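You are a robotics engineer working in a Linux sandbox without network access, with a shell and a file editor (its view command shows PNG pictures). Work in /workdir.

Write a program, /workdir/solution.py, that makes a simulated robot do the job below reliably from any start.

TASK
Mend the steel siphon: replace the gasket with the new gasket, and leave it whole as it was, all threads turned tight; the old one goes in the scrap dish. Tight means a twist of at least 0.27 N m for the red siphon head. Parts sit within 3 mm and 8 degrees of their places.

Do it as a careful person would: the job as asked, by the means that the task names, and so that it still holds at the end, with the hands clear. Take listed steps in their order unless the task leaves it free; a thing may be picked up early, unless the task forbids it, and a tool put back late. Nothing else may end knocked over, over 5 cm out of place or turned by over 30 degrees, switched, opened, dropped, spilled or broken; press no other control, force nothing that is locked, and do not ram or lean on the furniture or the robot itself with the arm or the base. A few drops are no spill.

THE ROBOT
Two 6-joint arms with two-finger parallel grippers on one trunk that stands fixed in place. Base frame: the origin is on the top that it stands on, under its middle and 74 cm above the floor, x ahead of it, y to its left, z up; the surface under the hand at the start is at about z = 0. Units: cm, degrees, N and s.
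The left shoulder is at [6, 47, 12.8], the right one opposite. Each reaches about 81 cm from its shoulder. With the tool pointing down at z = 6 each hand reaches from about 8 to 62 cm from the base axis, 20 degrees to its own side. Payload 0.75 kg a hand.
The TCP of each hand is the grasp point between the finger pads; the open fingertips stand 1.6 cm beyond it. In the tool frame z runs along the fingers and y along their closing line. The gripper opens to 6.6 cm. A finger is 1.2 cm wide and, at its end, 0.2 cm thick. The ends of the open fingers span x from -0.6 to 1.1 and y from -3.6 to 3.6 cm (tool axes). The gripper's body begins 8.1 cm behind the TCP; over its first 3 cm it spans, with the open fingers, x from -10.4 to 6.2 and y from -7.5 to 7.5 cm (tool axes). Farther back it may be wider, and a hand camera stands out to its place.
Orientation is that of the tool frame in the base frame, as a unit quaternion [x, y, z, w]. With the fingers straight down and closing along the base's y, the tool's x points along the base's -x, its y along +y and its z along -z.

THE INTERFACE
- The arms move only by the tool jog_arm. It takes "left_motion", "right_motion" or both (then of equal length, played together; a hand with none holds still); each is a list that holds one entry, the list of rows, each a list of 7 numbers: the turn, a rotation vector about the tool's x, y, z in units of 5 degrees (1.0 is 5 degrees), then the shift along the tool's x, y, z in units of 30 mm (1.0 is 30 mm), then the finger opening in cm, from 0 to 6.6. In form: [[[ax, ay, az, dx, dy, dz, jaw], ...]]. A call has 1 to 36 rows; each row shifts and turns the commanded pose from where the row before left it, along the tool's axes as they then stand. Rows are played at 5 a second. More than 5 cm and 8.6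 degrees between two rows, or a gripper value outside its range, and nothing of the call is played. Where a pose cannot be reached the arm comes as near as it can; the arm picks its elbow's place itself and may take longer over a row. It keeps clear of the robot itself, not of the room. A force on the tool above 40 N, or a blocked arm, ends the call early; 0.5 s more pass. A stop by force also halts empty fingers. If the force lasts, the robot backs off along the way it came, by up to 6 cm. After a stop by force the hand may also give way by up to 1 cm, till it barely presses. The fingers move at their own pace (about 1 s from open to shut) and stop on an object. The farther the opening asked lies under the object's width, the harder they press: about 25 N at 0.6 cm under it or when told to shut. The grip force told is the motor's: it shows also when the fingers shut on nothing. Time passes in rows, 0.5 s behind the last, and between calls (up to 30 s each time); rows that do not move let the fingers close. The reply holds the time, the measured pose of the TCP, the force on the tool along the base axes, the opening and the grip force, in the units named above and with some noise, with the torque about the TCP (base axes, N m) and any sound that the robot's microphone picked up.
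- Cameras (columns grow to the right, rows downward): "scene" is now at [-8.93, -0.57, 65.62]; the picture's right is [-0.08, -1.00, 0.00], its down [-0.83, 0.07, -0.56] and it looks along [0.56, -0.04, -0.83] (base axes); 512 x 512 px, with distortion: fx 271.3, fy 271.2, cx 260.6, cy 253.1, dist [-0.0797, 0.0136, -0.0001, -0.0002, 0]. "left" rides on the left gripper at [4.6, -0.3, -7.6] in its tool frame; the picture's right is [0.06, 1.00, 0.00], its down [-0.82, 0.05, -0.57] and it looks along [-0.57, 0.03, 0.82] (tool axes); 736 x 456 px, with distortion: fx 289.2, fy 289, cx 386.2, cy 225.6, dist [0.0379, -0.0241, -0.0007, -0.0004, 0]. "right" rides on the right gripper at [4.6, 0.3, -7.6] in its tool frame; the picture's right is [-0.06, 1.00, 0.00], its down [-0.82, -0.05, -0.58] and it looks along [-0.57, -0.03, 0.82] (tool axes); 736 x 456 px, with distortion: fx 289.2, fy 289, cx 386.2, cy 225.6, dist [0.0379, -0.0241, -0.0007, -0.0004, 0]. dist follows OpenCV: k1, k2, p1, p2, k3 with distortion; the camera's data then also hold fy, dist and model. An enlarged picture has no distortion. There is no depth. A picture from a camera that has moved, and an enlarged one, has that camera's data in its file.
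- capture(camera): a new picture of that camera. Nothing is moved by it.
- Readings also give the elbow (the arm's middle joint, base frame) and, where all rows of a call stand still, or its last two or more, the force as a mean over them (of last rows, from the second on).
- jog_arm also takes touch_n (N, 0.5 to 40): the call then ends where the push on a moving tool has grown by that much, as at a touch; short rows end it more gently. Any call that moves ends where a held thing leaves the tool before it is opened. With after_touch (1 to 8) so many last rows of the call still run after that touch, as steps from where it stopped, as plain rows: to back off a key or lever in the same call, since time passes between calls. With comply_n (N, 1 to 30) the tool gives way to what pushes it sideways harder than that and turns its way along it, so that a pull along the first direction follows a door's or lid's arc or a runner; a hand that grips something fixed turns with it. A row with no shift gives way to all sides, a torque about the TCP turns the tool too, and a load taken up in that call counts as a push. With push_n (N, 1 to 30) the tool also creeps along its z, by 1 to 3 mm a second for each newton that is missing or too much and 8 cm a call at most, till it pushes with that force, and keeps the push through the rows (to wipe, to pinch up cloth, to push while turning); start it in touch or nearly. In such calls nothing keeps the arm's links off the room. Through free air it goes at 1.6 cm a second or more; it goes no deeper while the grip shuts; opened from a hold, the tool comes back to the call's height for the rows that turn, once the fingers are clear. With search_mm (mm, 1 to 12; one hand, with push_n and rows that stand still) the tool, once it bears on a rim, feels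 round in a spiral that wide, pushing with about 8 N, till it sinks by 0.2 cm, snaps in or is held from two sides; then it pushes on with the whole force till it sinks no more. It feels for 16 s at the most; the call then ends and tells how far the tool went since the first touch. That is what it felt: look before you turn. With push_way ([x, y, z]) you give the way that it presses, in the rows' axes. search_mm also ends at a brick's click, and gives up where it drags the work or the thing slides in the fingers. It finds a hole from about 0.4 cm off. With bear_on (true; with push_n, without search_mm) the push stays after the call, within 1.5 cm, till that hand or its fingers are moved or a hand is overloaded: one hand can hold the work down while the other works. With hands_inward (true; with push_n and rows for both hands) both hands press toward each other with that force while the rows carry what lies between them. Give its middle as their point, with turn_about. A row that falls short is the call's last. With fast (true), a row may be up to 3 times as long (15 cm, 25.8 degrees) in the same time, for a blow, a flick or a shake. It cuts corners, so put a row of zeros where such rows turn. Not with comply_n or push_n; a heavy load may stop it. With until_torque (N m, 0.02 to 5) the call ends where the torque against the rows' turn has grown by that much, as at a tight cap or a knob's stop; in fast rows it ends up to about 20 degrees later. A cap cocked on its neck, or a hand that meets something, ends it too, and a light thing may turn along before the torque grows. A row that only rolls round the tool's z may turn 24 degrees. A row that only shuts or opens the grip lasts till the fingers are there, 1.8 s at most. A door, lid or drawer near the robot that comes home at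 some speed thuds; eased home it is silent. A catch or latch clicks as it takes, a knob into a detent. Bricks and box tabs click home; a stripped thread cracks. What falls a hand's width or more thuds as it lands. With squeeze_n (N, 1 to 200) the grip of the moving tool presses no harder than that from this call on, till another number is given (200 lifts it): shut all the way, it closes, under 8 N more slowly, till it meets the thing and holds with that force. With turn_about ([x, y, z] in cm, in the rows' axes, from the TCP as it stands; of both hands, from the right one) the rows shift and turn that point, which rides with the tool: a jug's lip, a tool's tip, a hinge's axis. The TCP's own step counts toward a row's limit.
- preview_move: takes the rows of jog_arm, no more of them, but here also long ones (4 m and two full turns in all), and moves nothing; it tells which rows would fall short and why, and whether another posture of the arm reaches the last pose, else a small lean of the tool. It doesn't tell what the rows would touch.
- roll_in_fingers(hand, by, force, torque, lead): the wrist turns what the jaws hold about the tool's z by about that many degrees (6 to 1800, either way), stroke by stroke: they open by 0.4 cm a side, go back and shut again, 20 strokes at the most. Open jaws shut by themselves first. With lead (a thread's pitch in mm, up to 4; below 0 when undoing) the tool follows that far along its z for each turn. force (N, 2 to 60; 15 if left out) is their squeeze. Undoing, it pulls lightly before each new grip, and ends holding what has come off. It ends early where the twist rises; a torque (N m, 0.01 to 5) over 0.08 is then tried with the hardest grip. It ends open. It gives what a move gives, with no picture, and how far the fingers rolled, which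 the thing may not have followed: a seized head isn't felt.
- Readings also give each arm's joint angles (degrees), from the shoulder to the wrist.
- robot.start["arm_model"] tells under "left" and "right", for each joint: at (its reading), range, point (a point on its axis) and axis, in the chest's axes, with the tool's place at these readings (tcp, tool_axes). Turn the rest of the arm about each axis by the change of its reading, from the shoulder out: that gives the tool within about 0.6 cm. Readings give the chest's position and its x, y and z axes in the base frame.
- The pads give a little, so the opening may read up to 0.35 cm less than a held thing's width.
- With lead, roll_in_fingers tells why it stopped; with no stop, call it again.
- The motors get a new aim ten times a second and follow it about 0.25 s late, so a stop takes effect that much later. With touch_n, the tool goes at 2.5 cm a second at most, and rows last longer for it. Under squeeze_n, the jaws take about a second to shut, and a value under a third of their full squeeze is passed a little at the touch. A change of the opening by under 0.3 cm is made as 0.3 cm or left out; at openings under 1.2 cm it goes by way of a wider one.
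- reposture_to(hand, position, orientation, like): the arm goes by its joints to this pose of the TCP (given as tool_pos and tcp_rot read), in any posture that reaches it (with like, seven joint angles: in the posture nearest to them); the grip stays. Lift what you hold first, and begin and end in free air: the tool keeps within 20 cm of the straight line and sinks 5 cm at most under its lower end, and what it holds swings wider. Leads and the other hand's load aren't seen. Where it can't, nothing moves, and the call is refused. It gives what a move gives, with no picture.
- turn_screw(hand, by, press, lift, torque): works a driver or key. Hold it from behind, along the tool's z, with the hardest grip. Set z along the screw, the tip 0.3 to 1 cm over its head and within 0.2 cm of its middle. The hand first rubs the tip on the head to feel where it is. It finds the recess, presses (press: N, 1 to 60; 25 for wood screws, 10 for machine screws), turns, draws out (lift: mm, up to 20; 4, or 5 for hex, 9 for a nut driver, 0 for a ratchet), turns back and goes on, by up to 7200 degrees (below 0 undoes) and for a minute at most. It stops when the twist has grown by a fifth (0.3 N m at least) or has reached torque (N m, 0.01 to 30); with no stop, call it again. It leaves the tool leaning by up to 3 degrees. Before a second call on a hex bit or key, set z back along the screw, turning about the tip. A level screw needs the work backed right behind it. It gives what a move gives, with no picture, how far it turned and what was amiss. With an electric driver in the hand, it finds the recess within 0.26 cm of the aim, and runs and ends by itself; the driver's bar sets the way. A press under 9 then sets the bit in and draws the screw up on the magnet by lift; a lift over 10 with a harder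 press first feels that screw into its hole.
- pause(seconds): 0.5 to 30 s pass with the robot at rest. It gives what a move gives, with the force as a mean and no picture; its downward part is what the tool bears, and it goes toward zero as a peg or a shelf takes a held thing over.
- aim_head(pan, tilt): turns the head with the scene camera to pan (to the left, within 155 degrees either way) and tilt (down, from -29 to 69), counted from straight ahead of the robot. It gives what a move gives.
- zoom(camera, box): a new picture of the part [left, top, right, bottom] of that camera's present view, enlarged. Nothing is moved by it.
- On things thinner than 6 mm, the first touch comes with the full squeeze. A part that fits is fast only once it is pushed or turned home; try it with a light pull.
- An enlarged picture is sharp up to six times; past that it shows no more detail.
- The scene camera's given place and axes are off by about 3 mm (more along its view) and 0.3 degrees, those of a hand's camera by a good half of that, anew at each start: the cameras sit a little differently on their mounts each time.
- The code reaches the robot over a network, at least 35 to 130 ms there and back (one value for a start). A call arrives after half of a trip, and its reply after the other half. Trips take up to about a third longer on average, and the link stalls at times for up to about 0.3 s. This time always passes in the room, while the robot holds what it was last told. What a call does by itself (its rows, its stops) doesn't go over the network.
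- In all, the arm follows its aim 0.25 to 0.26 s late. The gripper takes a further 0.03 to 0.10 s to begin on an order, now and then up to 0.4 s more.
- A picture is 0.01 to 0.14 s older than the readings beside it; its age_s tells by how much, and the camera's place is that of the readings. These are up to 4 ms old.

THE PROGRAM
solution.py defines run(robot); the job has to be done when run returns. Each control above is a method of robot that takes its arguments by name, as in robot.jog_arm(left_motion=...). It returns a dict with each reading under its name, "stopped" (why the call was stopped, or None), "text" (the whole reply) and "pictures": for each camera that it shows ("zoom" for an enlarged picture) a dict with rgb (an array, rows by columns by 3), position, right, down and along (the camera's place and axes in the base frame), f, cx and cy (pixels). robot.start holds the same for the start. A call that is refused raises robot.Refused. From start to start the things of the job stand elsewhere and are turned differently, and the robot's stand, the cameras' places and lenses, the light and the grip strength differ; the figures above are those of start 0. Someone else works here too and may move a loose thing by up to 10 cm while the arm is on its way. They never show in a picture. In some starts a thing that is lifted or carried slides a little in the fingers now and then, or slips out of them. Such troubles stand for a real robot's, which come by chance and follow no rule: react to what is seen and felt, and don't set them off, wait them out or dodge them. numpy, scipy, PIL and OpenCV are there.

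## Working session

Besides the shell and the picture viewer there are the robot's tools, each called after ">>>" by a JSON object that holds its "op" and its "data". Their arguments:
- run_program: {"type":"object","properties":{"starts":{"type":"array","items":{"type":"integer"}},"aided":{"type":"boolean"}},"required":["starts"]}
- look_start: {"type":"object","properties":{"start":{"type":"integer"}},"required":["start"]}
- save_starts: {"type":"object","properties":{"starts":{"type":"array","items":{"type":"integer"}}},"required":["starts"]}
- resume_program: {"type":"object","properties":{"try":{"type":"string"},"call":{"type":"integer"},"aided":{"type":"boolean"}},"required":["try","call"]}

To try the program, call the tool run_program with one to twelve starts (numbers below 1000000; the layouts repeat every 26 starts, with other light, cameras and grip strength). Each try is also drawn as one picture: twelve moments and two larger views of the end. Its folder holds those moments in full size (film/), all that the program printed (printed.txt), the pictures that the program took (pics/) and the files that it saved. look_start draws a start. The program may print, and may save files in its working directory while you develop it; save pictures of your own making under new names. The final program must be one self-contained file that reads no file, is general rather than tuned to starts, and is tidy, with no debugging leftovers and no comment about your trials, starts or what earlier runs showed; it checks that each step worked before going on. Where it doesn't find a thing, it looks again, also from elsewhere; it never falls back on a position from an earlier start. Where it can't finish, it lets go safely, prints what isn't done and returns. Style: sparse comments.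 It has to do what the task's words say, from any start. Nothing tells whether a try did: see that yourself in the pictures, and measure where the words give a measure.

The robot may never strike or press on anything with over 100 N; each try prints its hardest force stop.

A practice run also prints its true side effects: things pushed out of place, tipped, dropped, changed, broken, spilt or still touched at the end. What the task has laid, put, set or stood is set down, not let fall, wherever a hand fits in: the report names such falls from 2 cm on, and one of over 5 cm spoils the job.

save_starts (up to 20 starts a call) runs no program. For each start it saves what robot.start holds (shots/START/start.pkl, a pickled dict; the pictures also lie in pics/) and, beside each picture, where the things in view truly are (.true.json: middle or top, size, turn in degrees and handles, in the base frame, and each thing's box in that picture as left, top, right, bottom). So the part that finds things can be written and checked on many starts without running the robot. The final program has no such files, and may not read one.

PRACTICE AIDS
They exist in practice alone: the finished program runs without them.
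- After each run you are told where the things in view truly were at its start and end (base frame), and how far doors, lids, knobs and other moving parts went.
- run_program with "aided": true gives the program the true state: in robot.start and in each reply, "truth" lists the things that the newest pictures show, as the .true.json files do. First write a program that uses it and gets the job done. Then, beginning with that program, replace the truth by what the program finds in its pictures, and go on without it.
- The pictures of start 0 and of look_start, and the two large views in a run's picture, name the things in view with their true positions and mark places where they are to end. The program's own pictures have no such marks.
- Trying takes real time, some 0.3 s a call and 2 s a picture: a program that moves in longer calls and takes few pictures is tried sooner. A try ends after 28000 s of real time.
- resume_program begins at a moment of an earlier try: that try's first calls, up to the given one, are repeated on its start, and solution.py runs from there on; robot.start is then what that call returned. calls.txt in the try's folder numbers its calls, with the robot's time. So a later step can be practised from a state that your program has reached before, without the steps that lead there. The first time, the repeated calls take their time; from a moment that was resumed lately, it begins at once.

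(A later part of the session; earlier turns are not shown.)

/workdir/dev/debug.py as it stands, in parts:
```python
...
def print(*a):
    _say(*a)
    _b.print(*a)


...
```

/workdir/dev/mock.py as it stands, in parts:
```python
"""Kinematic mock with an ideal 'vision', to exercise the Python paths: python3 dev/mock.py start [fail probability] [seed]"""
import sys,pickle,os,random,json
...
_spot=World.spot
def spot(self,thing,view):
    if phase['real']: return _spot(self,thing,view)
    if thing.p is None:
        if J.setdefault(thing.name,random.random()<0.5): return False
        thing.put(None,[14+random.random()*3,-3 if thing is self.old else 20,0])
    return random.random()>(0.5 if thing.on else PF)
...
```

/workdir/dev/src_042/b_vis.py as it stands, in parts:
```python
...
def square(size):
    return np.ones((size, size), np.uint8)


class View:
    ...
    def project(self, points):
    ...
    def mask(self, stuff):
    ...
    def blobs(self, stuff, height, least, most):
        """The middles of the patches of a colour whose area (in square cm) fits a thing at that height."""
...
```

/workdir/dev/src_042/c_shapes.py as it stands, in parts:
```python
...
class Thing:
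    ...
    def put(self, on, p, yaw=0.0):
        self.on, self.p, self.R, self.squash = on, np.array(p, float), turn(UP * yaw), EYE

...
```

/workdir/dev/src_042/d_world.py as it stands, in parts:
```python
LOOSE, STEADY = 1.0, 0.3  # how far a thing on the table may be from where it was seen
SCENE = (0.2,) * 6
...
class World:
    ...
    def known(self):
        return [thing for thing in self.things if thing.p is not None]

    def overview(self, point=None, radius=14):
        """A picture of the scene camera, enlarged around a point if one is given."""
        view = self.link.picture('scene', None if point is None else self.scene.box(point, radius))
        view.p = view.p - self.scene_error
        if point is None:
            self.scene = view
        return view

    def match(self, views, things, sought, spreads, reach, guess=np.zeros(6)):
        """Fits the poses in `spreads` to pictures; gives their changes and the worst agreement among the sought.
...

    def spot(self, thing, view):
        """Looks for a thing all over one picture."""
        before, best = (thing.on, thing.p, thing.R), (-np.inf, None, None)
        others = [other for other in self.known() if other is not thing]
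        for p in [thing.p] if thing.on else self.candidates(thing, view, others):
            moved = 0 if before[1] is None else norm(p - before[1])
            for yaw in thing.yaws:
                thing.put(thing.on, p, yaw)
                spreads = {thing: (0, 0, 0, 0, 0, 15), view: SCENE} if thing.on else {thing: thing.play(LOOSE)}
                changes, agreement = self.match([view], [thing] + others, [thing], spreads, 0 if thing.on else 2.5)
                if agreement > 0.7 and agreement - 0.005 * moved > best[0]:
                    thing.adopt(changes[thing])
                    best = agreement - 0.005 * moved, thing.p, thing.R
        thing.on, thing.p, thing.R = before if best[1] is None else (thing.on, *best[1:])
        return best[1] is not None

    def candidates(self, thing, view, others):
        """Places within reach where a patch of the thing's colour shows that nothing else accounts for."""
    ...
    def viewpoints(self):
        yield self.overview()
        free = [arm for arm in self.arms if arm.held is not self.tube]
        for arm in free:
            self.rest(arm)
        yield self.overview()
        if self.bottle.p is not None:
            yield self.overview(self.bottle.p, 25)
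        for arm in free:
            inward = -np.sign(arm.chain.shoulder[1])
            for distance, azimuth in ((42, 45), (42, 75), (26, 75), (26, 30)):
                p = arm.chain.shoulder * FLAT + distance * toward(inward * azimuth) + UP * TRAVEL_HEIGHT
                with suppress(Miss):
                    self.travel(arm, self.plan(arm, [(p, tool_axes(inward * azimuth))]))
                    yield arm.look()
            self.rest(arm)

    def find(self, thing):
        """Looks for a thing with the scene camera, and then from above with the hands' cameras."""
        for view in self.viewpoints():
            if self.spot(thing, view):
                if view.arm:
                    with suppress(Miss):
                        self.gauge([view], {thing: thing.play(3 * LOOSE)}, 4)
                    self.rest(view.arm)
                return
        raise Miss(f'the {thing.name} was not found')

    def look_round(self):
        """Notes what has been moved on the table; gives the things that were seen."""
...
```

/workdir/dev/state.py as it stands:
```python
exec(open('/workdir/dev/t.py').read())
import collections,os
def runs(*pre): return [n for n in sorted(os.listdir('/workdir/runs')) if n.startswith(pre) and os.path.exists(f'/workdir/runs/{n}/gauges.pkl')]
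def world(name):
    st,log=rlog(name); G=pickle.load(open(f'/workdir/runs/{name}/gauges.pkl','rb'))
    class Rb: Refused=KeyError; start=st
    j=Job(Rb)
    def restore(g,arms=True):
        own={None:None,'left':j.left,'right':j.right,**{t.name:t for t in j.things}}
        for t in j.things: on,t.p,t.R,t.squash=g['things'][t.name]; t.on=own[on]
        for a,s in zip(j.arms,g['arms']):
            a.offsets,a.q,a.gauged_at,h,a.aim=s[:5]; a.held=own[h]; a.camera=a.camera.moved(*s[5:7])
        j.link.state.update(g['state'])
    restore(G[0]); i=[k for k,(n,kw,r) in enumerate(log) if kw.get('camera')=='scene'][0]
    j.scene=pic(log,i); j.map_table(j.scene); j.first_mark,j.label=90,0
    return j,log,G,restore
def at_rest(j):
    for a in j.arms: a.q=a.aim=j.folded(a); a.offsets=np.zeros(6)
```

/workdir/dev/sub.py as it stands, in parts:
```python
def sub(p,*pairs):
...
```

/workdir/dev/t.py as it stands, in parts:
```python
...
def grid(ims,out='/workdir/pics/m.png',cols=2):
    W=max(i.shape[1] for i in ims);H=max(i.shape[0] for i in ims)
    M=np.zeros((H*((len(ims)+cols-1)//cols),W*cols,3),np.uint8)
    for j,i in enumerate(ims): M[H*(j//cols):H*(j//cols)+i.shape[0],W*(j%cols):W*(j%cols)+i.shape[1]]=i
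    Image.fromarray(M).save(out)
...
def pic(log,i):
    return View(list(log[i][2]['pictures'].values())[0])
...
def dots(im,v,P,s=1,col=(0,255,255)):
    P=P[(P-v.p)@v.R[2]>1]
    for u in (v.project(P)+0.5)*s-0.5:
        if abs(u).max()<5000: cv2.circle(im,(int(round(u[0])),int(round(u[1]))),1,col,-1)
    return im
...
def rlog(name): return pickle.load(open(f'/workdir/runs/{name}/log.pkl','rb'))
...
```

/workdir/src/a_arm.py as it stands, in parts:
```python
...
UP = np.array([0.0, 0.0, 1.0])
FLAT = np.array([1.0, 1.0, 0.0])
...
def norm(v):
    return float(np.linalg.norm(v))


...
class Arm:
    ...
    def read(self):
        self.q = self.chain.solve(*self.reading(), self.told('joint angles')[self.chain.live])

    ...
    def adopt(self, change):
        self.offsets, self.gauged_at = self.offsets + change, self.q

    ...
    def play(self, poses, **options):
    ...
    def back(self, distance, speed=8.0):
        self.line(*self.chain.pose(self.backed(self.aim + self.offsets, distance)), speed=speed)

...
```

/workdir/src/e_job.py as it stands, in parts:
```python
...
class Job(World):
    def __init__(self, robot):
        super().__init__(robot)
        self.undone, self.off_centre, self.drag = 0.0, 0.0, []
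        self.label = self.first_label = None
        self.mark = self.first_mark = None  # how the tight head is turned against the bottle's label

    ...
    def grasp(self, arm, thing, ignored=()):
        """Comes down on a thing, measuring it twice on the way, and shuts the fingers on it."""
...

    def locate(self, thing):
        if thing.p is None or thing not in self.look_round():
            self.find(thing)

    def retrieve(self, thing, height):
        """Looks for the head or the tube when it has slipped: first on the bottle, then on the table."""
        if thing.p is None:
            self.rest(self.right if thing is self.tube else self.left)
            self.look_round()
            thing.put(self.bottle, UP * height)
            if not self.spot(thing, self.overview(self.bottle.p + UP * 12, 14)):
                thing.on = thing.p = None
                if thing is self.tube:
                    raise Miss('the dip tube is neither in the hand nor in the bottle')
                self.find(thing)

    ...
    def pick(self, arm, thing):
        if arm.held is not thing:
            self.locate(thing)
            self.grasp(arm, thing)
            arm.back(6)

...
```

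>>> {"op": "resume_program", "data": {"try": "042_start102", "call": 174}}

```text
start 102: the program ran to its end; ended at 1129 s after 582 calls; force stops 0; side effects: none; picture: runs/044_start102/film.png
truly, at the start (base frame, cm): new gasket middle [14.5, 28.5, 0.8], turned 126.0 degrees; red siphon head middle [20.6, 9.5, 21.1], turned -90.0 degrees; scrap dish top [25.5, -19.9, 0.4], turned -86.0 degrees; steel siphon bottle middle [20.6, 10.0, 9.3], turned -90.0 degrees; tube stand middle [25.6, 30.0, 3.8], turned -90.0 degrees; leaflet middle [45.0, 38.0, 13.3], turned -99.0 degrees; scrap dish middle [25.5, -19.9, 1.3], turned -86.0 degrees
truly, at the end (base frame, cm): red siphon head middle [20.7, 9.5, 21.1], turned -97.0 degrees; gasket middle [13.7, -4.1, 0.8], turned -119.0 degrees; scrap dish top [25.5, -19.9, 0.4], turned -86.0 degrees; leaflet middle [45.0, 38.0, 13.3], turned -99.0 degrees; tube stand middle [25.6, 30.0, 3.8], turned -90.0 degrees; scrap dish middle [25.5, -19.9, 1.3], turned -86.0 degrees
---- live from here
While putting the old gasket in the dish: the right arm stopped: it could not reach its aim.
While putting the old gasket in the dish: the right arm stopped: it could not reach its aim.
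While putting the old gasket in the dish: the right arm stopped: it could not reach its aim.
While putting the old gasket in the dish: the right arm stopped: it could not reach its aim.
While putting the old gasket in the dish: the old gasket did not show as expected.
While putting the old gasket in the dish: the right arm stopped: it could not reach its aim.
Not done: putting the old gasket in the dish.
```

```bash
cd /workdir; export OMP_NUM_THREADS=1; sed -n '/live from/,/STEP lifting/p' runs/044_start102/debug.txt | cut -c1-200; sed -n '/STEP taking the old/,/STEP fitting/p' runs/044_start102/debug.txt | grep -a plan | cut -c1-200; sed -n '/STEP putting the old/,$p' runs/044_start102/debug.txt | cut -c1-200; python3 - <<'EOF'
exec(open('dev/t.py').read())
st,log=rlog('044_start102')
for k,(n,kw,r) in enumerate(log):
    if not isinstance(r,str) and 'out of reach' in r.get('text',''): print(k,n,r['right_joint angles'],r['right_tool_pos'],[l for l in r['text'].split('\n') if 'reach' in l][0][:420])
EOF
```

```text
---- live from here
169 plan left [ 3.11 17.83  2.66] [ 95.   2. 130.   0.  49.  35.] tilt 0 0.1s
178 gauge* 0.97 bottle[.06 0 0 0 0 0] left[-.17 .22 -.04 .07 .54 -.31] head[-.19 -.04 3.85 .72 -1.51 1.74]
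193 STEP lifting the dip tube out 302 14:04:51
224 plan left [20.53  9.36 19.92] [69.  9. 85. -0. 87. -6.] tilt 0 0.1s
w[-3 -0.11] w[-1 -0.08] w[-5 0.00] w[-6 0.07] w[-2 0.10] w[-6 0.16] w[-2 0.19] w[-1 0.29] w[-2 0.40] w[-2 0.89] 278 plan left [13.39 -4.95  2.28] [ 82.  41.  68.   0.  72. -23.] tilt 0 0.1s
278 plan right [13.21 -4.67  2.35] [  80.   23.   98.   -0.   59. -130.] tilt 0 0.3s
label -186 undone -2 649 STEP putting the old gasket in the dish 922 14:24:17
651 plan right [-14.85 -54.58   2.35] [-160.  -10.  144.    0.   46.    5.] tilt 0 0.4s
652 plan right [-14.85 -54.58   2.35] [-160.  -10.  144.    0.   46.    5.] tilt 0 0.4s
While putting the old gasket in the dish: the right arm stopped: it could not reach its aim.
665 STEP putting the old gasket in the dish 956 14:24:50
667 plan right [-14.85 -54.58   2.35] [-160.  -10.  144.    0.   46.    5.] tilt 0 0.4s
668 plan right [-14.85 -54.58   2.35] [-160.  -10.  144.    0.   46.    5.] tilt 0 0.4s
While putting the old gasket in the dish: the right arm stopped: it could not reach its aim.
681 STEP putting the old gasket in the dish 990 14:25:15
683 plan right [-14.85 -54.58   2.35] [-160.  -10.  144.    0.   46.    5.] tilt 0 0.4s
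684 plan right [-14.85 -54.58   2.35] [-160.  -10.  144.    0.   46.    5.] tilt 0 0.4s
While putting the old gasket in the dish: the right arm stopped: it could not reach its aim.
697 STEP putting the old gasket in the dish 1024 14:25:47
699 plan right [-14.85 -54.58   2.35] [-160.  -10.  144.    0.   46.    5.] tilt 0 0.4s
700 plan right [-14.85 -54.58   2.35] [-160.  -10.  144.    0.   46.    5.] tilt 0 0.4s
While putting the old gasket in the dish: the right arm stopped: it could not reach its aim.
713 STEP putting the old gasket in the dish 1058 14:26:19
715 plan right [-14.85 -54.58   2.35] [-160.  -10.  144.    0.   46.    5.] tilt 0 0.4s
716 plan right [-14.85 -54.58   2.35] [-160.  -10.  144.    0.   46.    5.] tilt 0 0.4s
725 gaugeFAIL 0.25 bottle[0 0 0 0 0 0] old[-.61 -1.17 0 0 0 0] right[-.12 -.53 -.52 -1.24 1.63 -.13]
While putting the old gasket in the dish: the old gasket did not show as expected.
734 STEP putting the old gasket in the dish 1095 14:26:55
736 plan right [-14.85 -54.58   2.35] [-160.  -10.  144.    0.   46.    5.] tilt 0 0.4s
737 plan right [-14.85 -54.58   2.35] [-160.  -10.  144.    0.   46.    5.] tilt 0 0.4s
While putting the old gasket in the dish: the right arm stopped: it could not reach its aim.
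Not done: putting the old gasket in the dish.
655 jog_arm [-159.9, -19.2, 0.0, 137.0, 0.7, 62.0, 5.8] [-14.98, -54.88, 9.15] right hand out of reach, approached as far as the arm can: row 15 (row 15: the arm would meet the robot's body; short by 0.7 cm and 0.0 degrees)
671 jog_arm [-159.8, -19.8, 0.0, 136.5, 0.3, 63.3, 6.1] [-14.85, -54.77, 9.6] right hand out of reach, approached as far as the arm can: row 15 (row 15: the arm would meet the robot's body; short by 1.1 cm and 0.0 degrees)
687 jog_arm [-160.1, -19.0, 0.0, 137.0, 0.7, 61.7, 5.6] [-15.04, -54.86, 9.05] right hand out of reach, approached as far as the arm can: row 15 (row 15: the arm would meet the robot's body; short by 0.5 cm and 0.0 degrees)
703 jog_arm [-159.5, -18.8, 0.0, 136.9, 0.1, 61.7, 6.2] [-15.06, -54.89, 9.02] right hand out of reach, approached as far as the arm can: row 15 (row 15: the arm would meet the robot's body; short by 0.6 cm and 0.0 degrees)
740 jog_arm [-159.9, -19.0, 0.0, 137.0, 0.5, 61.8, 5.9] [-15.02, -54.82, 9.02] right hand out of reach, approached as far as the arm can: row 15 (row 15: the arm would meet the robot's body; short by 0.6 cm and 0.0 degrees)
```

```bash
cd /workdir; export OMP_NUM_THREADS=1; cat > /tmp/o102.py <<'EOF'
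exec(open('/workdir/dev/state.py').read())
j,log,G,restore=world('044_start102')
last=None
for g in G:
    p=g['things']['old gasket'][1]
    if p is not None and g['things']['old gasket'][0] is None and (last is None or norm(p-last)>1): print(g['n'],list(g['sought']),p); last=p
k0=[g['n'] for g in G if g['things']['old gasket'][1] is not None and g['things']['old gasket'][1][0]<-10][0]
ks=[k for k,(n,kw,r) in enumerate(log) if n=='capture' and kw['camera']=='scene' and k>285]; print(ks,k0)
ims=[]
for k in [k for k in ks if k<k0][-2:]+[650]:
    v=pic(log,k); ims.append(dots(v.rgb.copy(),v,np.array([[-14.85,-54.58,0],[13.7,-4.1,0]])+[0,3,0]))
u=v.project([[-14.85,-54.58,1]])[0]
ims.append(cv2.resize(cv2.getRectSubPix(v.rgb,(64,64),tuple(map(float,u))),(512,512),interpolation=cv2.INTER_CUBIC))
grid(ims)
EOF
python3 /tmp/o102.py
```

```text
305 ['new gasket'] [-14.61 -54.5    0.  ]
[297, 367, 418, 420, 492, 649, 650, 651, 665, 666, 667, 681, 682, 683, 697, 698, 699, 713, 714, 715, 734, 735, 736] 305
```

View /workdir/pics/m.png

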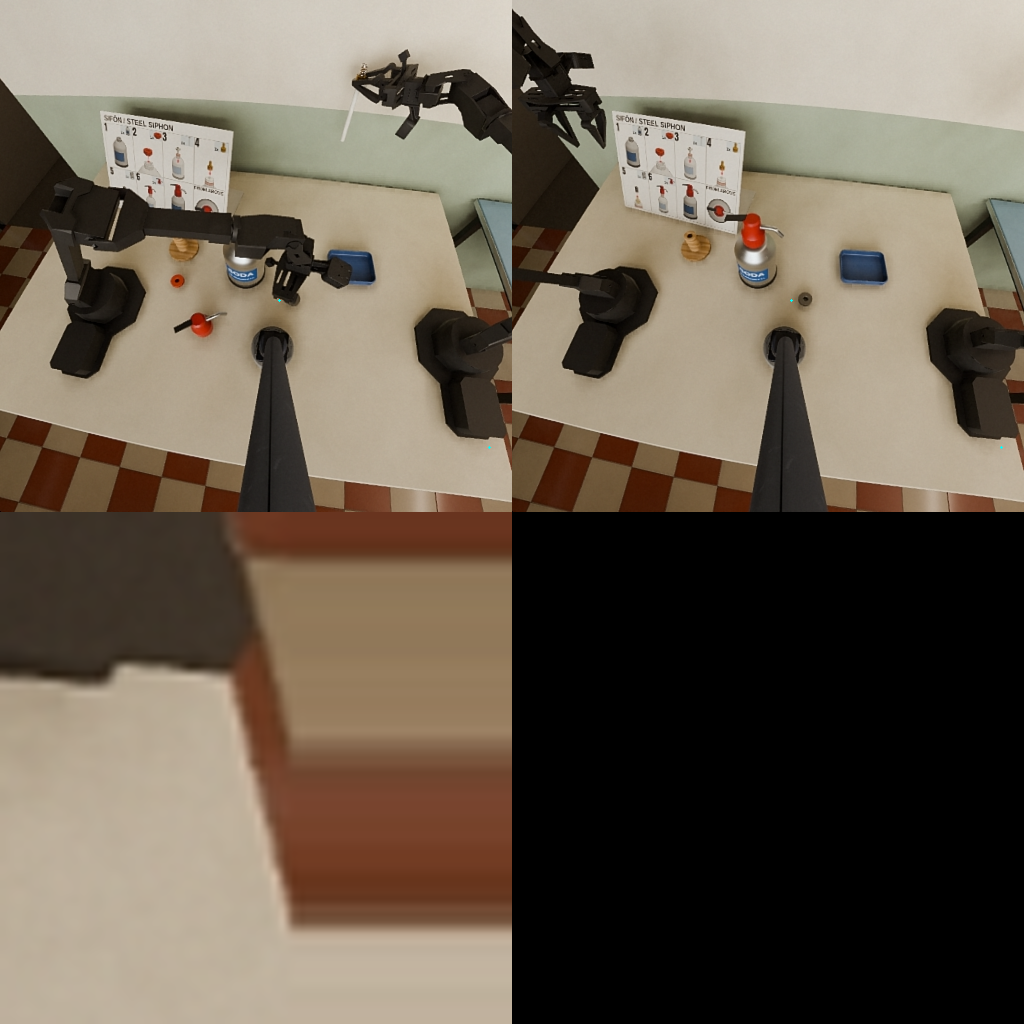

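```bash
cd /workdir; export OMP_NUM_THREADS=1; cp -r src dev/src_043; python3 - <<'EOF'
import sys; sys.path.insert(0,'dev')
from sub import sub
sub('src/d_world.py',
(('''    def spot(self, thing, view):''','''        thing.on, thing.p, thing.R = before if'''),'''    def spot(self, thing, view, within=np.inf):
        """Looks for a thing in one picture, up to some distance from its last place."""
        before, best = (thing.on, thing.p, thing.R), (-np.inf, None, None)
        others = [other for other in self.known() if other is not thing]
        for p in [thing.p] if thing.on else self.candidates(thing, view, others):
            moved = 0 if before[1] is None else norm(p - before[1])
            for yaw in thing.yaws if moved < within else ():
                thing.put(thing.on, p, yaw)
                spreads = {thing: (0, 0, 0, 0, 0, 15), view: SCENE} if thing.on else {thing: thing.play(LOOSE)}
                changes, agreement = self.match([view], [thing] + others, [thing], spreads, 0 if thing.on else 2.5)
                score = agreement - 0.005 * min(moved, 10)
                if agreement > 0.7 and score > best[0]:
                    thing.adopt(changes[thing])
                    best = score, thing.p, thing.R
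'''),
('''        yield self.overview()
        free = [arm''','''        free = [arm'''),
('''self.spot(thing, view):
                    seen.append''','''self.spot(thing, view, 16):
                    seen.append'''))
sub('src/e_job.py',
('''        self.label = self.first_label = None
''','''        self.label = self.first_label = self.missed = None
'''),
(('''    def locate(self, thing):''','''    def retrieve('''),'''    def locate(self, thing):
        """Makes sure of a thing's place; one that a grasp has just missed is sought all over the table."""
        seen = self.look_round()
        if thing is self.missed or thing not in seen:
            self.missed = None
            self.find(thing)

'''),
('''            self.grasp(arm, thing)
            arm.back(6)''','''            self.missed = thing
            self.grasp(arm, thing)
            self.missed = None
            arm.back(6)'''))
sub('dev/mock.py',('def spot(self,thing,view):','def spot(self,thing,view,*a):'),('return _spot(self,thing,view)','return _spot(self,thing,view,*a)'))
EOF
cat dev/spot_old.py; cat > dev/spot_all.py <<'EOF'
exec(open('/workdir/dev/state.py').read())
from multiprocessing import Pool
def one(name):
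    # last scene capture before the old gasket is fetched: all candidates with their agreement
    j,log,G,restore=world(name)
    gs=[g for g in G if list(g['sought'])==['old gasket'] and g['things']['old gasket'][0] is None and g['ok']]
    if not gs: 
        g=G[-1]; true=np.array([13.7,-4.1,0]); k=650
    else:
        g=gs[-1]; true=g['after']['old gasket'][0]; k=max(k for k in range(g['n']) if log[k][0]=='capture' and log[k][1]['camera']=='scene')
    restore(g); at_rest(j); v=pic(log,k); j.old.p=None; t=f=0; fp=None
    others=j.known()
    for p in j.candidates(j.old,v,others):
        j.old.put(None,p); ch,a=j.match([v],[j.old]+others,[j.old],{j.old:j.old.play(LOOSE)},2.5)
        if norm(p+ch[j.old][:3]-true)<1.5: t=max(t,a)
        elif a>f: f,fp=a,p
    return f"{name.split('start')[1]}:{t:.2f}/{f:.2f}"+(f'{fp[:2].round()}' if f>0.65 else '')
with Pool(4) as p: print(' '.join(p.map(one,runs('036','037','039','043','044'))))
EOF
python3 dev/spot_all.py
```

```text
exec(open('/workdir/dev/state.py').read())
for name in runs(*sys.argv[1:]):
    j,log,G,restore=world(name); at_rest(j)
    t=time.process_time(); false=j.spot(j.old,j.scene) and j.old.p[:2].round()
    gs=[g for g in G if list(g['sought'])==['old gasket'] and g['things']['old gasket'][0] is None]
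    if not gs: continue
    g=gs[0]; restore(g); at_rest(j); p=j.old.p
    k=max(k for k in range(g['n']) if log[k][0]=='capture' and log[k][1].get('camera')=='scene')
    if name=='036_start65': k,p=637,np.array([19.1,12.4,0])
    j.old.p=None; ok=j.spot(j.old,pic(log,k))
    print(name[2:].replace('start',''),'' if false is False else f'FALSE{false}',round(norm(j.old.p-p),1) if ok else 'MISS',f'{time.process_time()-t:.0f}s',end=' | ',flush=True)multiprocessing.pool.RemoteTraceback: 
"""
Traceback (most recent call last):
  File "/workdir/dev/spot_all.py", line 11, in one
    restore(g); at_rest(j); v=pic(log,k); j.old.p=None; t=f=0; fp=None
                              ~~~^^^^^^^
  File "<string>", line 26, in pic
IndexError: list index out of range
"""

The above exception was the direct cause of the following exception:

Traceback (most recent call last):
  File "/workdir/dev/spot_all.py", line 18, in <module>
    with Pool(4) as p: print(' '.join(p.map(one,runs('036','037','039','043','044'))))
                                      ~~~~~^^^^^^^^^^^^^^^^^^^^^^^^^^^^^^^^^^^^^^^^^
IndexError: list index out of range
```

```bash
cd /workdir; export OMP_NUM_THREADS=1; sed -i "s/    if not gs: $/    if not gs and name[:3]!='044': return ''\n    if not gs:/" dev/spot_all.py; python3 dev/spot_all.py 2>&1 | tail -3
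```

```text
51:1.00/0.59 55:1.00/0.50 58:0.97/0.40 65:1.00/0.42 66:1.00/0.42 67:1.00/0.48 68:1.00/0.41 69:1.00/0.70[40. 25.] 70:1.00/0.42 71:0.97/0.28  73:1.00/0.50 65:1.00/0.56 72:1.00/0.51 74:1.00/0.44 75:1.00/0.48 76:1.00/0.46 77:1.00/0.48 78:1.00/0.50 79:1.00/0.39 80:0.00/0.61 81:1.00/0.48  83:0.00/0.00 82:1.00/0.33 84:1.00/0.00 85:1.00/0.41 86:1.00/0.53 87:1.00/0.42 88:1.00/0.00 89:1.00/0.00 90:1.00/0.31 91:1.00/0.00 92:1.00/0.44 93:1.00/0.29 94:1.00/0.43 102:1.00/0.61 107:1.00/0.71[ -5. -55.] 108:1.00/0.36 109:1.00/0.48 110:1.00/0.00 111:1.00/0.51 112:0.91/0.48 113:1.00/0.00 114:1.00/0.54 115:1.00/0.53 116:1.00/0.50 117:1.00/0.36 102:0.00/0.69[-13. -55.]
```

```bash
cd /workdir; export OMP_NUM_THREADS=1; cat > /tmp/c.py <<'EOF'
exec(open('/workdir/dev/state.py').read())
ims=[]
for name in ('037_start80','037_start83','044_start102','043_start102'):
    j,log,G,restore=world(name)
    gs=[g for g in G if list(g['sought'])==['old gasket'] and g['things']['old gasket'][0] is None and g['ok']]
    if not gs: g=G[-1]; true=np.array([13.7,-4.1,0]); k=650
    else: g=gs[-1]; true=g['after']['old gasket'][0]; k=max(k for k in range(g['n']) if log[k][0]=='capture' and log[k][1]['camera']=='scene')
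    restore(g); at_rest(j); v=pic(log,k)
    print(name,true,[(b.round(1)) for b in v.blobs('hole',1.4,0,40) if norm((b-true)*FLAT)<3],[(b.round(1)) for b in v.blobs(*j.old.patch) if norm((b-true)*FLAT)<3],np.linalg.norm(j.clutter-true,axis=1).min())
    u=v.project([true+UP])[0]; f=lambda a:cv2.resize(cv2.getRectSubPix(a,(32,32),tuple(map(float,u.round()))),(256,256),interpolation=cv2.INTER_NEAREST)
    g=(v.smooth/v.table)[...,1]; ring=cv2.morphologyEx(g,cv2.MORPH_CLOSE,square(int(1.6*v.f[0]/v.p[2])|1))
    x,y=u.round().astype(int); print((g/ring)[y-4:y+5,x-4:x+5].min(),ring[y,x],((g/ring)[y-4:y+5,x-4:x+5]<.66).sum())
    ims+=[f(v.rgb),f(np.dstack([v.mask('hole').astype(np.uint8)*255]*3))]
grid(ims,cols=4)
EOF
python3 /tmp/c.py
```

```text
037_start80 [26.51 -8.58  0.  ] [] [] 38.22756744586016
0.3630314 0.4239385 9
037_start83 [13.53 -2.    0.  ] [] [] 37.012314936506954
0.24056543 0.3552018 10
044_start102 [13.7 -4.1  0. ] [] [] 40.09114615473097
0.28905576 0.39200673 13
043_start102 [13.8  -4.57  0.  ] [array([14. , -4.8,  1.4])] [array([14. , -4.8,  1.4])] 40.39623720460143
0.15403835 0.40433955 18
```

View /workdir/pics/m.png

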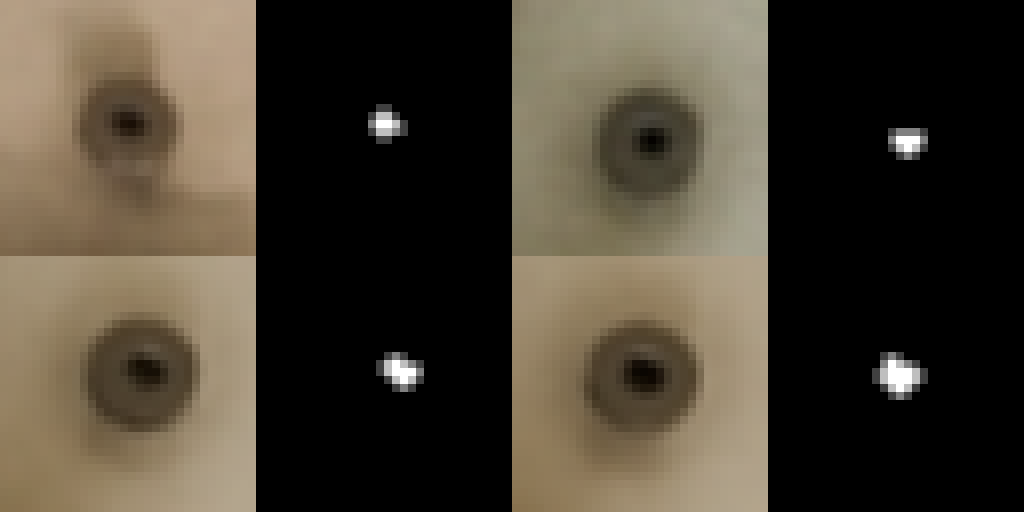

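```bash
cd /workdir; wc -l src/*.py; grep -n "def blobs" -A32 src/b_vis.py; cat dev/spot_all.py
```

```text
  394 src/a_arm.py
  359 src/b_vis.py
   88 src/c_shapes.py
  302 src/d_world.py
  603 src/e_job.py
 1746 total
95:    def blobs(self, stuff, height, least, most):
96-        """The middles of the patches of a colour whose area (in square cm) fits a thing at that height."""
97-        mask = self.mask(stuff).astype(np.uint8)
98-        for operation in (cv2.MORPH_CLOSE, cv2.MORPH_OPEN):
99-            mask = cv2.morphologyEx(mask, operation, square(3))
100-        _, _, stats, middles = cv2.connectedComponentsWithStats(mask)
101-        found = []
102-        for pixels, d in zip(stats[1:, 4], self.rays(middles)[1:]):
103-            far = (height - self.p[2]) / min(d[2], -1e-6)
104-            if 0 < far < 130 and least < pixels * (d @ self.R[2]) ** 3 * far ** 2 / self.f.prod() < most:
105-                found.append(self.p + far * d)
106-        return found
107-
108-
109-class Lathe:
110-    """A turned shape: (radius, height, material of the piece that starts there), bottom to top."""
111-
112-    def __init__(self, *profile):
113-        self.rz = np.array([p[:2] for p in profile], float)
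114-        self.stuff = [p[2] for p in profile[:-1]]
115-        self.middle = UP * self.rz[:, 1].mean()
116-
117-    def points(self, s):
118-        i = s[:, 0].astype(int)
119-        r, z = (self.rz[i] + s[:, 1:2] * (self.rz[i + 1] - self.rz[i])).T
120-        return np.column_stack([r * np.cos(s[:, 2]), r * np.sin(s[:, 2]), z])
121-
122-    def surface(self):
123-        return self.points(np.array([(i, t, a) for i, (start, end) in enumerate(zip(self.rz, self.rz[1:]))
124-                                     for t in np.arange(0, 1, 2 / norm(end - start))
125-                                     for a in np.arange(0, 6.2, 1.5 / max(start[0], end[0], 1))]))
126-
127-    def borders(self, eye, step):
exec(open('/workdir/dev/state.py').read())
from multiprocessing import Pool
def one(name):
    # last scene capture before the old gasket is fetched: all candidates with their agreement
    j,log,G,restore=world(name)
    gs=[g for g in G if list(g['sought'])==['old gasket'] and g['things']['old gasket'][0] is None and g['ok']]
    if not gs and name[:3]!='044': return ''
    if not gs:
        g=G[-1]; true=np.array([13.7,-4.1,0]); k=650
    else:
        g=gs[-1]; true=g['after']['old gasket'][0]; k=max(k for k in range(g['n']) if log[k][0]=='capture' and log[k][1]['camera']=='scene')
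    restore(g); at_rest(j); v=pic(log,k); j.old.p=None; t=f=0; fp=None
    others=j.known()
    for p in j.candidates(j.old,v,others):
        j.old.put(None,p); ch,a=j.match([v],[j.old]+others,[j.old],{j.old:j.old.play(LOOSE)},2.5)
        if norm(p+ch[j.old][:3]-true)<1.5: t=max(t,a)
        elif a>f: f,fp=a,p
    return f"{name.split('start')[1]}:{t:.2f}/{f:.2f}"+(f'{fp[:2].round()}' if f>0.65 else '')
with Pool(4) as p: print(' '.join(p.map(one,runs('036','037','039','043','044'))))
```

```bash
cd /workdir; cat src/d_world.py
```

```text
LOOSE, STEADY = 1.0, 0.3  # how far a thing on the table may be from where it was seen
SCENE = (0.2,) * 6
TRAVEL_HEIGHT = 31.0
LEVEL_WRIST = (-80, -35)  # forearm roll and wrist bend for a level hand with its camera on top


class World:
    """Knows where the things are, measures them in pictures and finds free ways between them."""

    def __init__(self, robot):
        self.link = Link(robot)
        self.left, self.right = self.arms = self.link.arms
        self.bottle = Thing('bottle', BOTTLE, ('blue', 0, 5, 50))
        self.head = Thing('head', HEAD, ('red', 4, 12, 50), range(0, 360, 30), width=5.1)
        self.tube = Thing('dip tube', TUBE, width=3.5)
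        self.old = Thing('old gasket', [gasket_shape('grey')], ('hole', 1.4, 0.3, 4), width=3.2)
        self.new = Thing('new gasket', [gasket_shape('red')], ('red', 1.2, 4, 20), width=3.2)
        self.stand = Thing('tube stand', STAND, ('wood', 2, 30, 120))
        self.dish = Thing('scrap dish', DISH, ('blue', 1.5, 70, 220), range(0, 180, 30))
        self.things = [self.bottle, self.head, self.tube, self.old, self.new, self.stand, self.dish]
        self.fixtures = [(shape, np.zeros(3), EYE) for shape in MAST]
        self.fixtures += [(ARM_BASE, arm.chain.points[0] * FLAT, EYE) for arm in self.arms]
        self.clutter = self.bare = self.hidden = np.zeros((0, 3))
        self.tried = []
        self.scene, self.scene_error = View(robot.start['pictures']['scene']), np.zeros(3)

    def known(self):
        return [thing for thing in self.things if thing.p is not None]

    def overview(self, point=None, radius=14):
        """A picture of the scene camera, enlarged around a point if one is given."""
        view = self.link.picture('scene', None if point is None else self.scene.box(point, radius))
        view.p = view.p - self.scene_error
        if point is None:
            self.scene = view
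        return view

    def match(self, views, things, sought, spreads, reach, guess=np.zeros(6)):
        """Fits the poses in `spreads` to pictures; gives their changes and the worst agreement among the sought.

        The search begins with the first sought thing shifted and turned by `guess`.
        """
        owners = [thing for thing in things for _ in thing.shapes]
        robot = {arm: arm.bodies(arm.q + arm.offsets, arm.gap) for arm in self.arms}
        covers = [[body for arm in self.arms if arm is not view.arm for body in robot[arm]] for view in views]
        guess = np.outer([owner is next(iter(sought)) for owner in spreads], guess)

        def model(x):
            changes = dict(zip(spreads, guess + x.reshape(-1, 6)))
            bodies = [body for thing in things for body in thing.bodies(changes)]
            placed = [view.arm.placed(view, changes.get(view.arm, 0)) if view.arm
                      else view.shifted(changes.get(view, np.zeros(6))) for view in views]
            return [(view, bodies + cover) for view, cover in zip(placed, covers)]

        spread = np.concatenate(list(spreads.values()), dtype=float)
        groups = {thing: [k for k, owner in enumerate(owners) if owner is thing] for thing in things}
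        x = rough_fit(model, spread, [groups[thing] for thing in things if thing in spreads], reach) if reach else None
        x, agreeing, wanted = fit(model, spread, x=x)
        agreement = min(agreeing[groups[thing]].sum() / max(wanted[groups[thing]].sum(), 14) for thing in sought)
        return dict(zip(spreads, guess + x.reshape(-1, 6))), agreement

    def gauge(self, views, sought, reach=1.0, least=0.55, guesses=(np.zeros(6),)):
        """Measures the sought things (thing: spread), and with them the arms' offsets."""
        spreads = {thing: thing.play(STEADY) for thing in self.known() if thing.on is None}
        spreads.update({thing.on: thing.on.doubt() for thing in sought if thing.on in self.arms})
        for view in views:
            spreads[view.arm or view] = view.arm.doubt() if view.arm else SCENE
        best = None, 0
        for guess in guesses:
            match = self.match(views, self.known(), sought, {**spreads, **sought}, reach, guess)
            if best[0] is None or match[1] > best[1] + 0.03:
                best = match
            if best[1] > 0.78:
                break
        if best[1] < least:
            raise Miss(f'the {" and the ".join(thing.name for thing in sought)} did not show as expected')
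        for owner, change in best[0].items():
            if owner not in views:
                owner.adopt(change)

    def spot(self, thing, view, within=np.inf):
        """Looks for a thing in one picture, up to some distance from its last place."""
        before, best = (thing.on, thing.p, thing.R), (-np.inf, None, None)
        others = [other for other in self.known() if other is not thing]
        for p in [thing.p] if thing.on else self.candidates(thing, view, others):
            moved = 0 if before[1] is None else norm(p - before[1])
            for yaw in thing.yaws if moved < within else ():
                thing.put(thing.on, p, yaw)
                spreads = {thing: (0, 0, 0, 0, 0, 15), view: SCENE} if thing.on else {thing: thing.play(LOOSE)}
                changes, agreement = self.match([view], [thing] + others, [thing], spreads, 0 if thing.on else 2.5)
                score = agreement - 0.005 * min(moved, 10)
                if agreement > 0.7 and score > best[0]:
                    thing.adopt(changes[thing])
                    best = score, thing.p, thing.R
        thing.on, thing.p, thing.R = before if best[1] is None else (thing.on, *best[1:])
        return best[1] is not None

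    def candidates(self, thing, view, others):
        """Places within reach where a patch of the thing's colour shows that nothing else accounts for."""
        view = view.arm.placed(view) if view.arm else view
        others = [other for other in others if other is not self.dish and other.on is not thing]
        bodies = self.fixtures + [body for other in others for body in other.bodies()]
        bodies += [body for arm in self.arms for body in arm.bodies(arm.q + arm.offsets, arm.gap)]
        for patch in view.blobs(*thing.patch):
            p = patch * FLAT + UP * DISH_FLOOR * (thing is not self.dish and self.over_dish(patch))
            near = p[0] > -16 and abs(p[1]) < 60 and min(norm((p - arm.chain.shoulder) * FLAT) for arm in self.arms) < 72
            bare = not np.any(np.linalg.norm(self.clutter - p, axis=1) < 2)
            covered = stuff_at(view, bodies, view.project([patch]))[1][0] < norm(patch - view.p)
            apart = all(norm(p - other.p) > (6.8 if other is self.bottle else 3.2) for other in others if other.on is None)
            if near and bare and apart and not covered:
                yield p

    def over_dish(self, p):
        return self.dish.p is not None and bool(np.all(abs((p - self.dish.p) @ self.dish.R)[:2] < (6, 4.5)))

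    def viewpoints(self):
        free = [arm for arm in self.arms if arm.held is not self.tube]
        for arm in free:
            self.rest(arm)
        yield self.overview()
        if self.bottle.p is not None:
            yield self.overview(self.bottle.p, 25)
        for arm in free:
            inward = -np.sign(arm.chain.shoulder[1])
            for distance, azimuth in ((42, 45), (42, 75), (26, 75), (26, 30)):
                p = arm.chain.shoulder * FLAT + distance * toward(inward * azimuth) + UP * TRAVEL_HEIGHT
                with suppress(Miss):
                    self.travel(arm, self.plan(arm, [(p, tool_axes(inward * azimuth))]))
                    yield arm.look()
            self.rest(arm)

    def find(self, thing):
        """Looks for a thing with the scene camera, and then from above with the hands' cameras."""
        for view in self.viewpoints():
            if self.spot(thing, view):
                if view.arm:
                    with suppress(Miss):
                        self.gauge([view], {thing: thing.play(3 * LOOSE)}, 4)
                    self.rest(view.arm)
                return
        raise Miss(f'the {thing.name} was not found')

    def look_round(self):
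        """Notes what has been moved on the table; gives the things that were seen."""
        view, seen = self.overview(), []
        for thing in self.known():
            if thing.on is None:
                agreement = self.match([view], self.known(), [thing], {thing: thing.play(STEADY), view: SCENE}, 0)[1]
                if agreement > 0.7 or self.spot(thing, view, 16):
                    seen.append(thing)
        return seen

    def sight_bottle(self, spread):
        """A close view of the bottle from the scene camera, and how far from its known place it shows there."""
        view = self.overview(self.bottle.p + UP * 8)
        changes, agreement = self.match([view], self.known(), [self.bottle], {self.bottle: spread, view: SCENE}, 2.0)
        if agreement < 0.4:
            raise Miss('the bottle did not show as expected')
        return view.shifted(changes[view]), changes[self.bottle][:3]

    def align_scene(self):
        """Shifts the scene camera, and what it has found, to agree with where a hand has measured the bottle."""
        shift = self.sight_bottle(self.bottle.play(LOOSE))[1]
        self.scene_error = self.scene_error + shift
        for thing in self.known():
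            if thing.on is None and thing is not self.bottle:
                thing.p = thing.p - shift

    def bottle_lifted(self):
        """Whether the bottle has come up with what was lifted off it."""
        return self.sight_bottle((0.15, 0.15, 2, 0, 0, 0))[1][2] > 1.2

    def neck_empty(self):
        """Whether the bottle's mouth shows dark inside its rim, as it does without a gasket."""
        view, shift = self.sight_bottle(self.bottle.play(LOOSE))
        circle = np.array([toward(angle) for angle in range(0, 360, 15)])
        uv = view.project(self.bottle.p + shift + UP * RIM + np.multiply.outer([0.9, 1.6], circle))
        mouth, rim = np.median(view.sample('light', uv), axis=1)
        return mouth < 0.55 * rim

    def label_heading(self):
        """Which way the bottle's label faces; a hand may hide one end of it."""
        view, shift = self.sight_bottle(self.bottle.play(LOOSE))
        view = view.moved(view.p - shift, view.R)
        angles = heading(view.p - self.bottle.p) + np.arange(-70, 71)
        points = [[self.bottle.p + 5.22 * toward(angle) + UP * z for z in np.arange(5, 10, 0.25)] for angle in angles]
        u, v = np.clip(view.project(points).round().astype(int), 0, view.size - 1).T
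        blue, seen = view.mask('blue')[v, u].mean(0) > 0.25, view.mask('black')[v, u].mean(0) < 0.3
        middles = np.arange(angles[0] - 30, angles[-1] + 30)
        misfit = ((abs(angles - middles[:, None]) < LABEL / 2) != blue) @ seen.astype(int)
        best = middles[misfit <= misfit.min() + 1]
        if (blue & seen).sum() < 20 or np.ptp(best) > 12:
            raise Miss("the bottle's label did not show")
        return best.mean()

    def map_table(self, view):
        """Notes where the table is seen to be bare, where something unknown stands, and what the siphon hides."""
        light = view.smooth.mean(2)
        dark = (view.smooth / view.table).max(2) < 0.5
        robot = cv2.dilate(cv2.morphologyEx(dark.astype(np.uint8), cv2.MORPH_OPEN, square(7)), square(17)) > 0
        edges = cv2.erode(light, square(5)) < 0.72 * cv2.dilate(light, square(5))
        lines = light < 0.87 * cv2.morphologyEx(light, cv2.MORPH_CLOSE, square(7))
        edges, lines = (cv2.dilate(mask.astype(np.uint8), square(7)) > 0 for mask in (edges, lines))
        cells = np.mgrid[-12:66:1.5, -66:72:1.5, 0:1].reshape(3, -1).T
        uv = view.project(cells)
        near = np.vstack([np.zeros(2)] + [size * toward(angle)[:2] for size in (4, 8, 12) for angle in range(0, 360, 45)])
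        behind = {thing: np.any([stuff_at(view, thing.bodies(), uv + d)[0] != '' for d in near], axis=0)
                  for thing in self.known()}
        u, v = np.clip(uv.round().astype(int), 0, view.size - 1).T
        unseen = robot[v, u] | ~view.shows(uv) | np.any(list(behind.values()), axis=0)
        self.clutter, self.bare = cells[lines[v, u] & ~unseen], cells[~edges[v, u] & ~unseen]
        self.hidden = cells[(behind[self.bottle] | behind[self.head]) & (cells[:, 0] > self.bottle.p[0] + 8)]

    def obstacles(self, arm, ignored=()):
        """Points on everything that an arm has to keep clear of."""
        other = self.right if arm is self.left else self.left
        bodies = self.fixtures + other.bodies(other.q + other.offsets, other.gap)
        bodies += [body for thing in self.known() if thing not in ignored and thing.on is not arm for body in thing.bodies()]
        return np.vstack([surface(bodies)] + [self.clutter + UP * z for z in (2, 8, 14, 20, 26)])

    @staticmethod
    def clearance(arm, q, gap, points):
        bodies = arm.bodies(q, gap)[:-1]
        over_table = min((shape.corners @ axes.T + p)[:, 2].min() for shape, p, axes in bodies[2:])
        points = points[np.linalg.norm(points - bodies[0][1], axis=1) < 45]
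        return min(over_table + 0.5, *(shape.distance((points - p) @ axes) for shape, p, axes in bodies))

    def plan(self, arm, poses, ignored=(), gap=OPEN, watched=None, least=0.8):
        """The true joint angles for the best of some poses: roomy, upright, and leaving a point in the scene camera's view."""
        points, ranked, best = self.obstacles(arm, ignored), [], (-np.inf, None)
        for p, R in poses:
            q = arm.chain.posture(p, R)
            if q is None or q[4] < 15 or abs(q[5]) > 135:
                continue
            cost = abs(q[5]) / 120 + abs(q[3]) / 60 + 5 * np.sqrt(max(1 + R[2, 2], 0))
            if watched is not None:
                uv = self.scene.project([watched + 2 * toward(angle) + UP * z for angle in range(0, 360, 60) for z in (-2, 0, 2)])
                cost += 4 * np.mean(stuff_at(self.scene, arm.bodies(arm.backed(q, 2), gap), uv)[0] != '')
            room = self.clearance(arm, q, gap, points)
            if room > least:
                ranked.append((min(room, 3.5) - cost, cost, q))
        for score, cost, q in sorted(ranked, key=lambda entry: -entry[0]):
            if score <= best[0]:
                break
            above = arm.backed(q, 6)
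            way = [q, arm.backed(q, 3)] + [arm.raised(above, z) for z in np.linspace(0, TRAVEL_HEIGHT, 8)]
            room = min(self.clearance(arm, step, gap, points) for step in way)
            if room > least and min(room, 3.5) - cost > best[0]:
                best = min(room, 3.5) - cost, q
        if best[1] is None:
            raise Miss(f'the {arm.side} hand has no free way to its goal')
        return best[1]

    def free_places(self, arm, takers, room):
        """Bare places on the table, those with most room and in easy reach of the takers first."""
        x, y, _ = self.bare.T
        cells = self.bare[(x > -4) & (x < self.bottle.p[0] + 8) & (abs(y) < 50)]
        points = np.vstack([self.obstacles(arm), self.hidden])
        free = KDTree(points[points[:, 2] < 19, :2]).query(cells[:, :2])[0]
        score = np.minimum(free, room) - 0.4 * np.maximum(4 - cells[:, 0], 0)
        for taker in takers:
            distance = np.linalg.norm((cells - taker.chain.shoulder) * FLAT, axis=1)
            easy = 42 if len(takers) == 1 else 52
            score -= (0.4 if taker is arm else 0.2) * np.maximum(distance - easy, 0) + 0.4 * np.maximum(28 - distance, 0)
        score -= 0.02 * np.linalg.norm(cells - self.bottle.p, axis=1) + 100 * (free < 0.55 * room)
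        for place in self.tried:
            score -= 5 * (np.linalg.norm(cells - place, axis=1) < 8)
        for _ in range(12):
            if score.max() < -50:
                break
            place = cells[np.argmax(score)]
            yield place
            score[np.linalg.norm(cells - place, axis=1) < 3.5] = -100

    def travel(self, arm, q):
        """Goes up, over everything and down to the true joint angles q."""
        start, end = arm.raised(arm.aim + arm.offsets, TRAVEL_HEIGHT), arm.raised(q, TRAVEL_HEIGHT)
        arm.line(*arm.chain.pose(start))
        if start[4] * end[4] < 0:
            # Rows cannot take the wrist through its straight posture.
            level, down = self.folded(arm, True), self.folded(arm)
            for via in [level, 0.45 * level + 0.55 * down, down][::int(np.sign(end[4]))]:
                (arm.swing if via[4] * arm.aim[4] > 0 else arm.reposture)(via - arm.offsets)
        arm.swing(end - arm.offsets)
        arm.line(*arm.chain.pose(q))

    @staticmethod
    def folded(arm, level=False):
        """The arm's place of rest ahead of its shoulder, with the hand pointing down or level."""
        p = arm.chain.shoulder * FLAT + UP * 34
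        if level:
            return arm.chain.posture(p + 38 * toward(15), tool_axes(40, 15, 180), LEVEL_WRIST)
        return arm.chain.posture(p + 24 * toward(0), tool_axes(0))

    def go(self, arm, q):
        if np.abs(q - arm.aim - arm.offsets).max() > 5:
            self.travel(arm, q)

    def rest(self, arm):
        self.go(arm, self.folded(arm))
```

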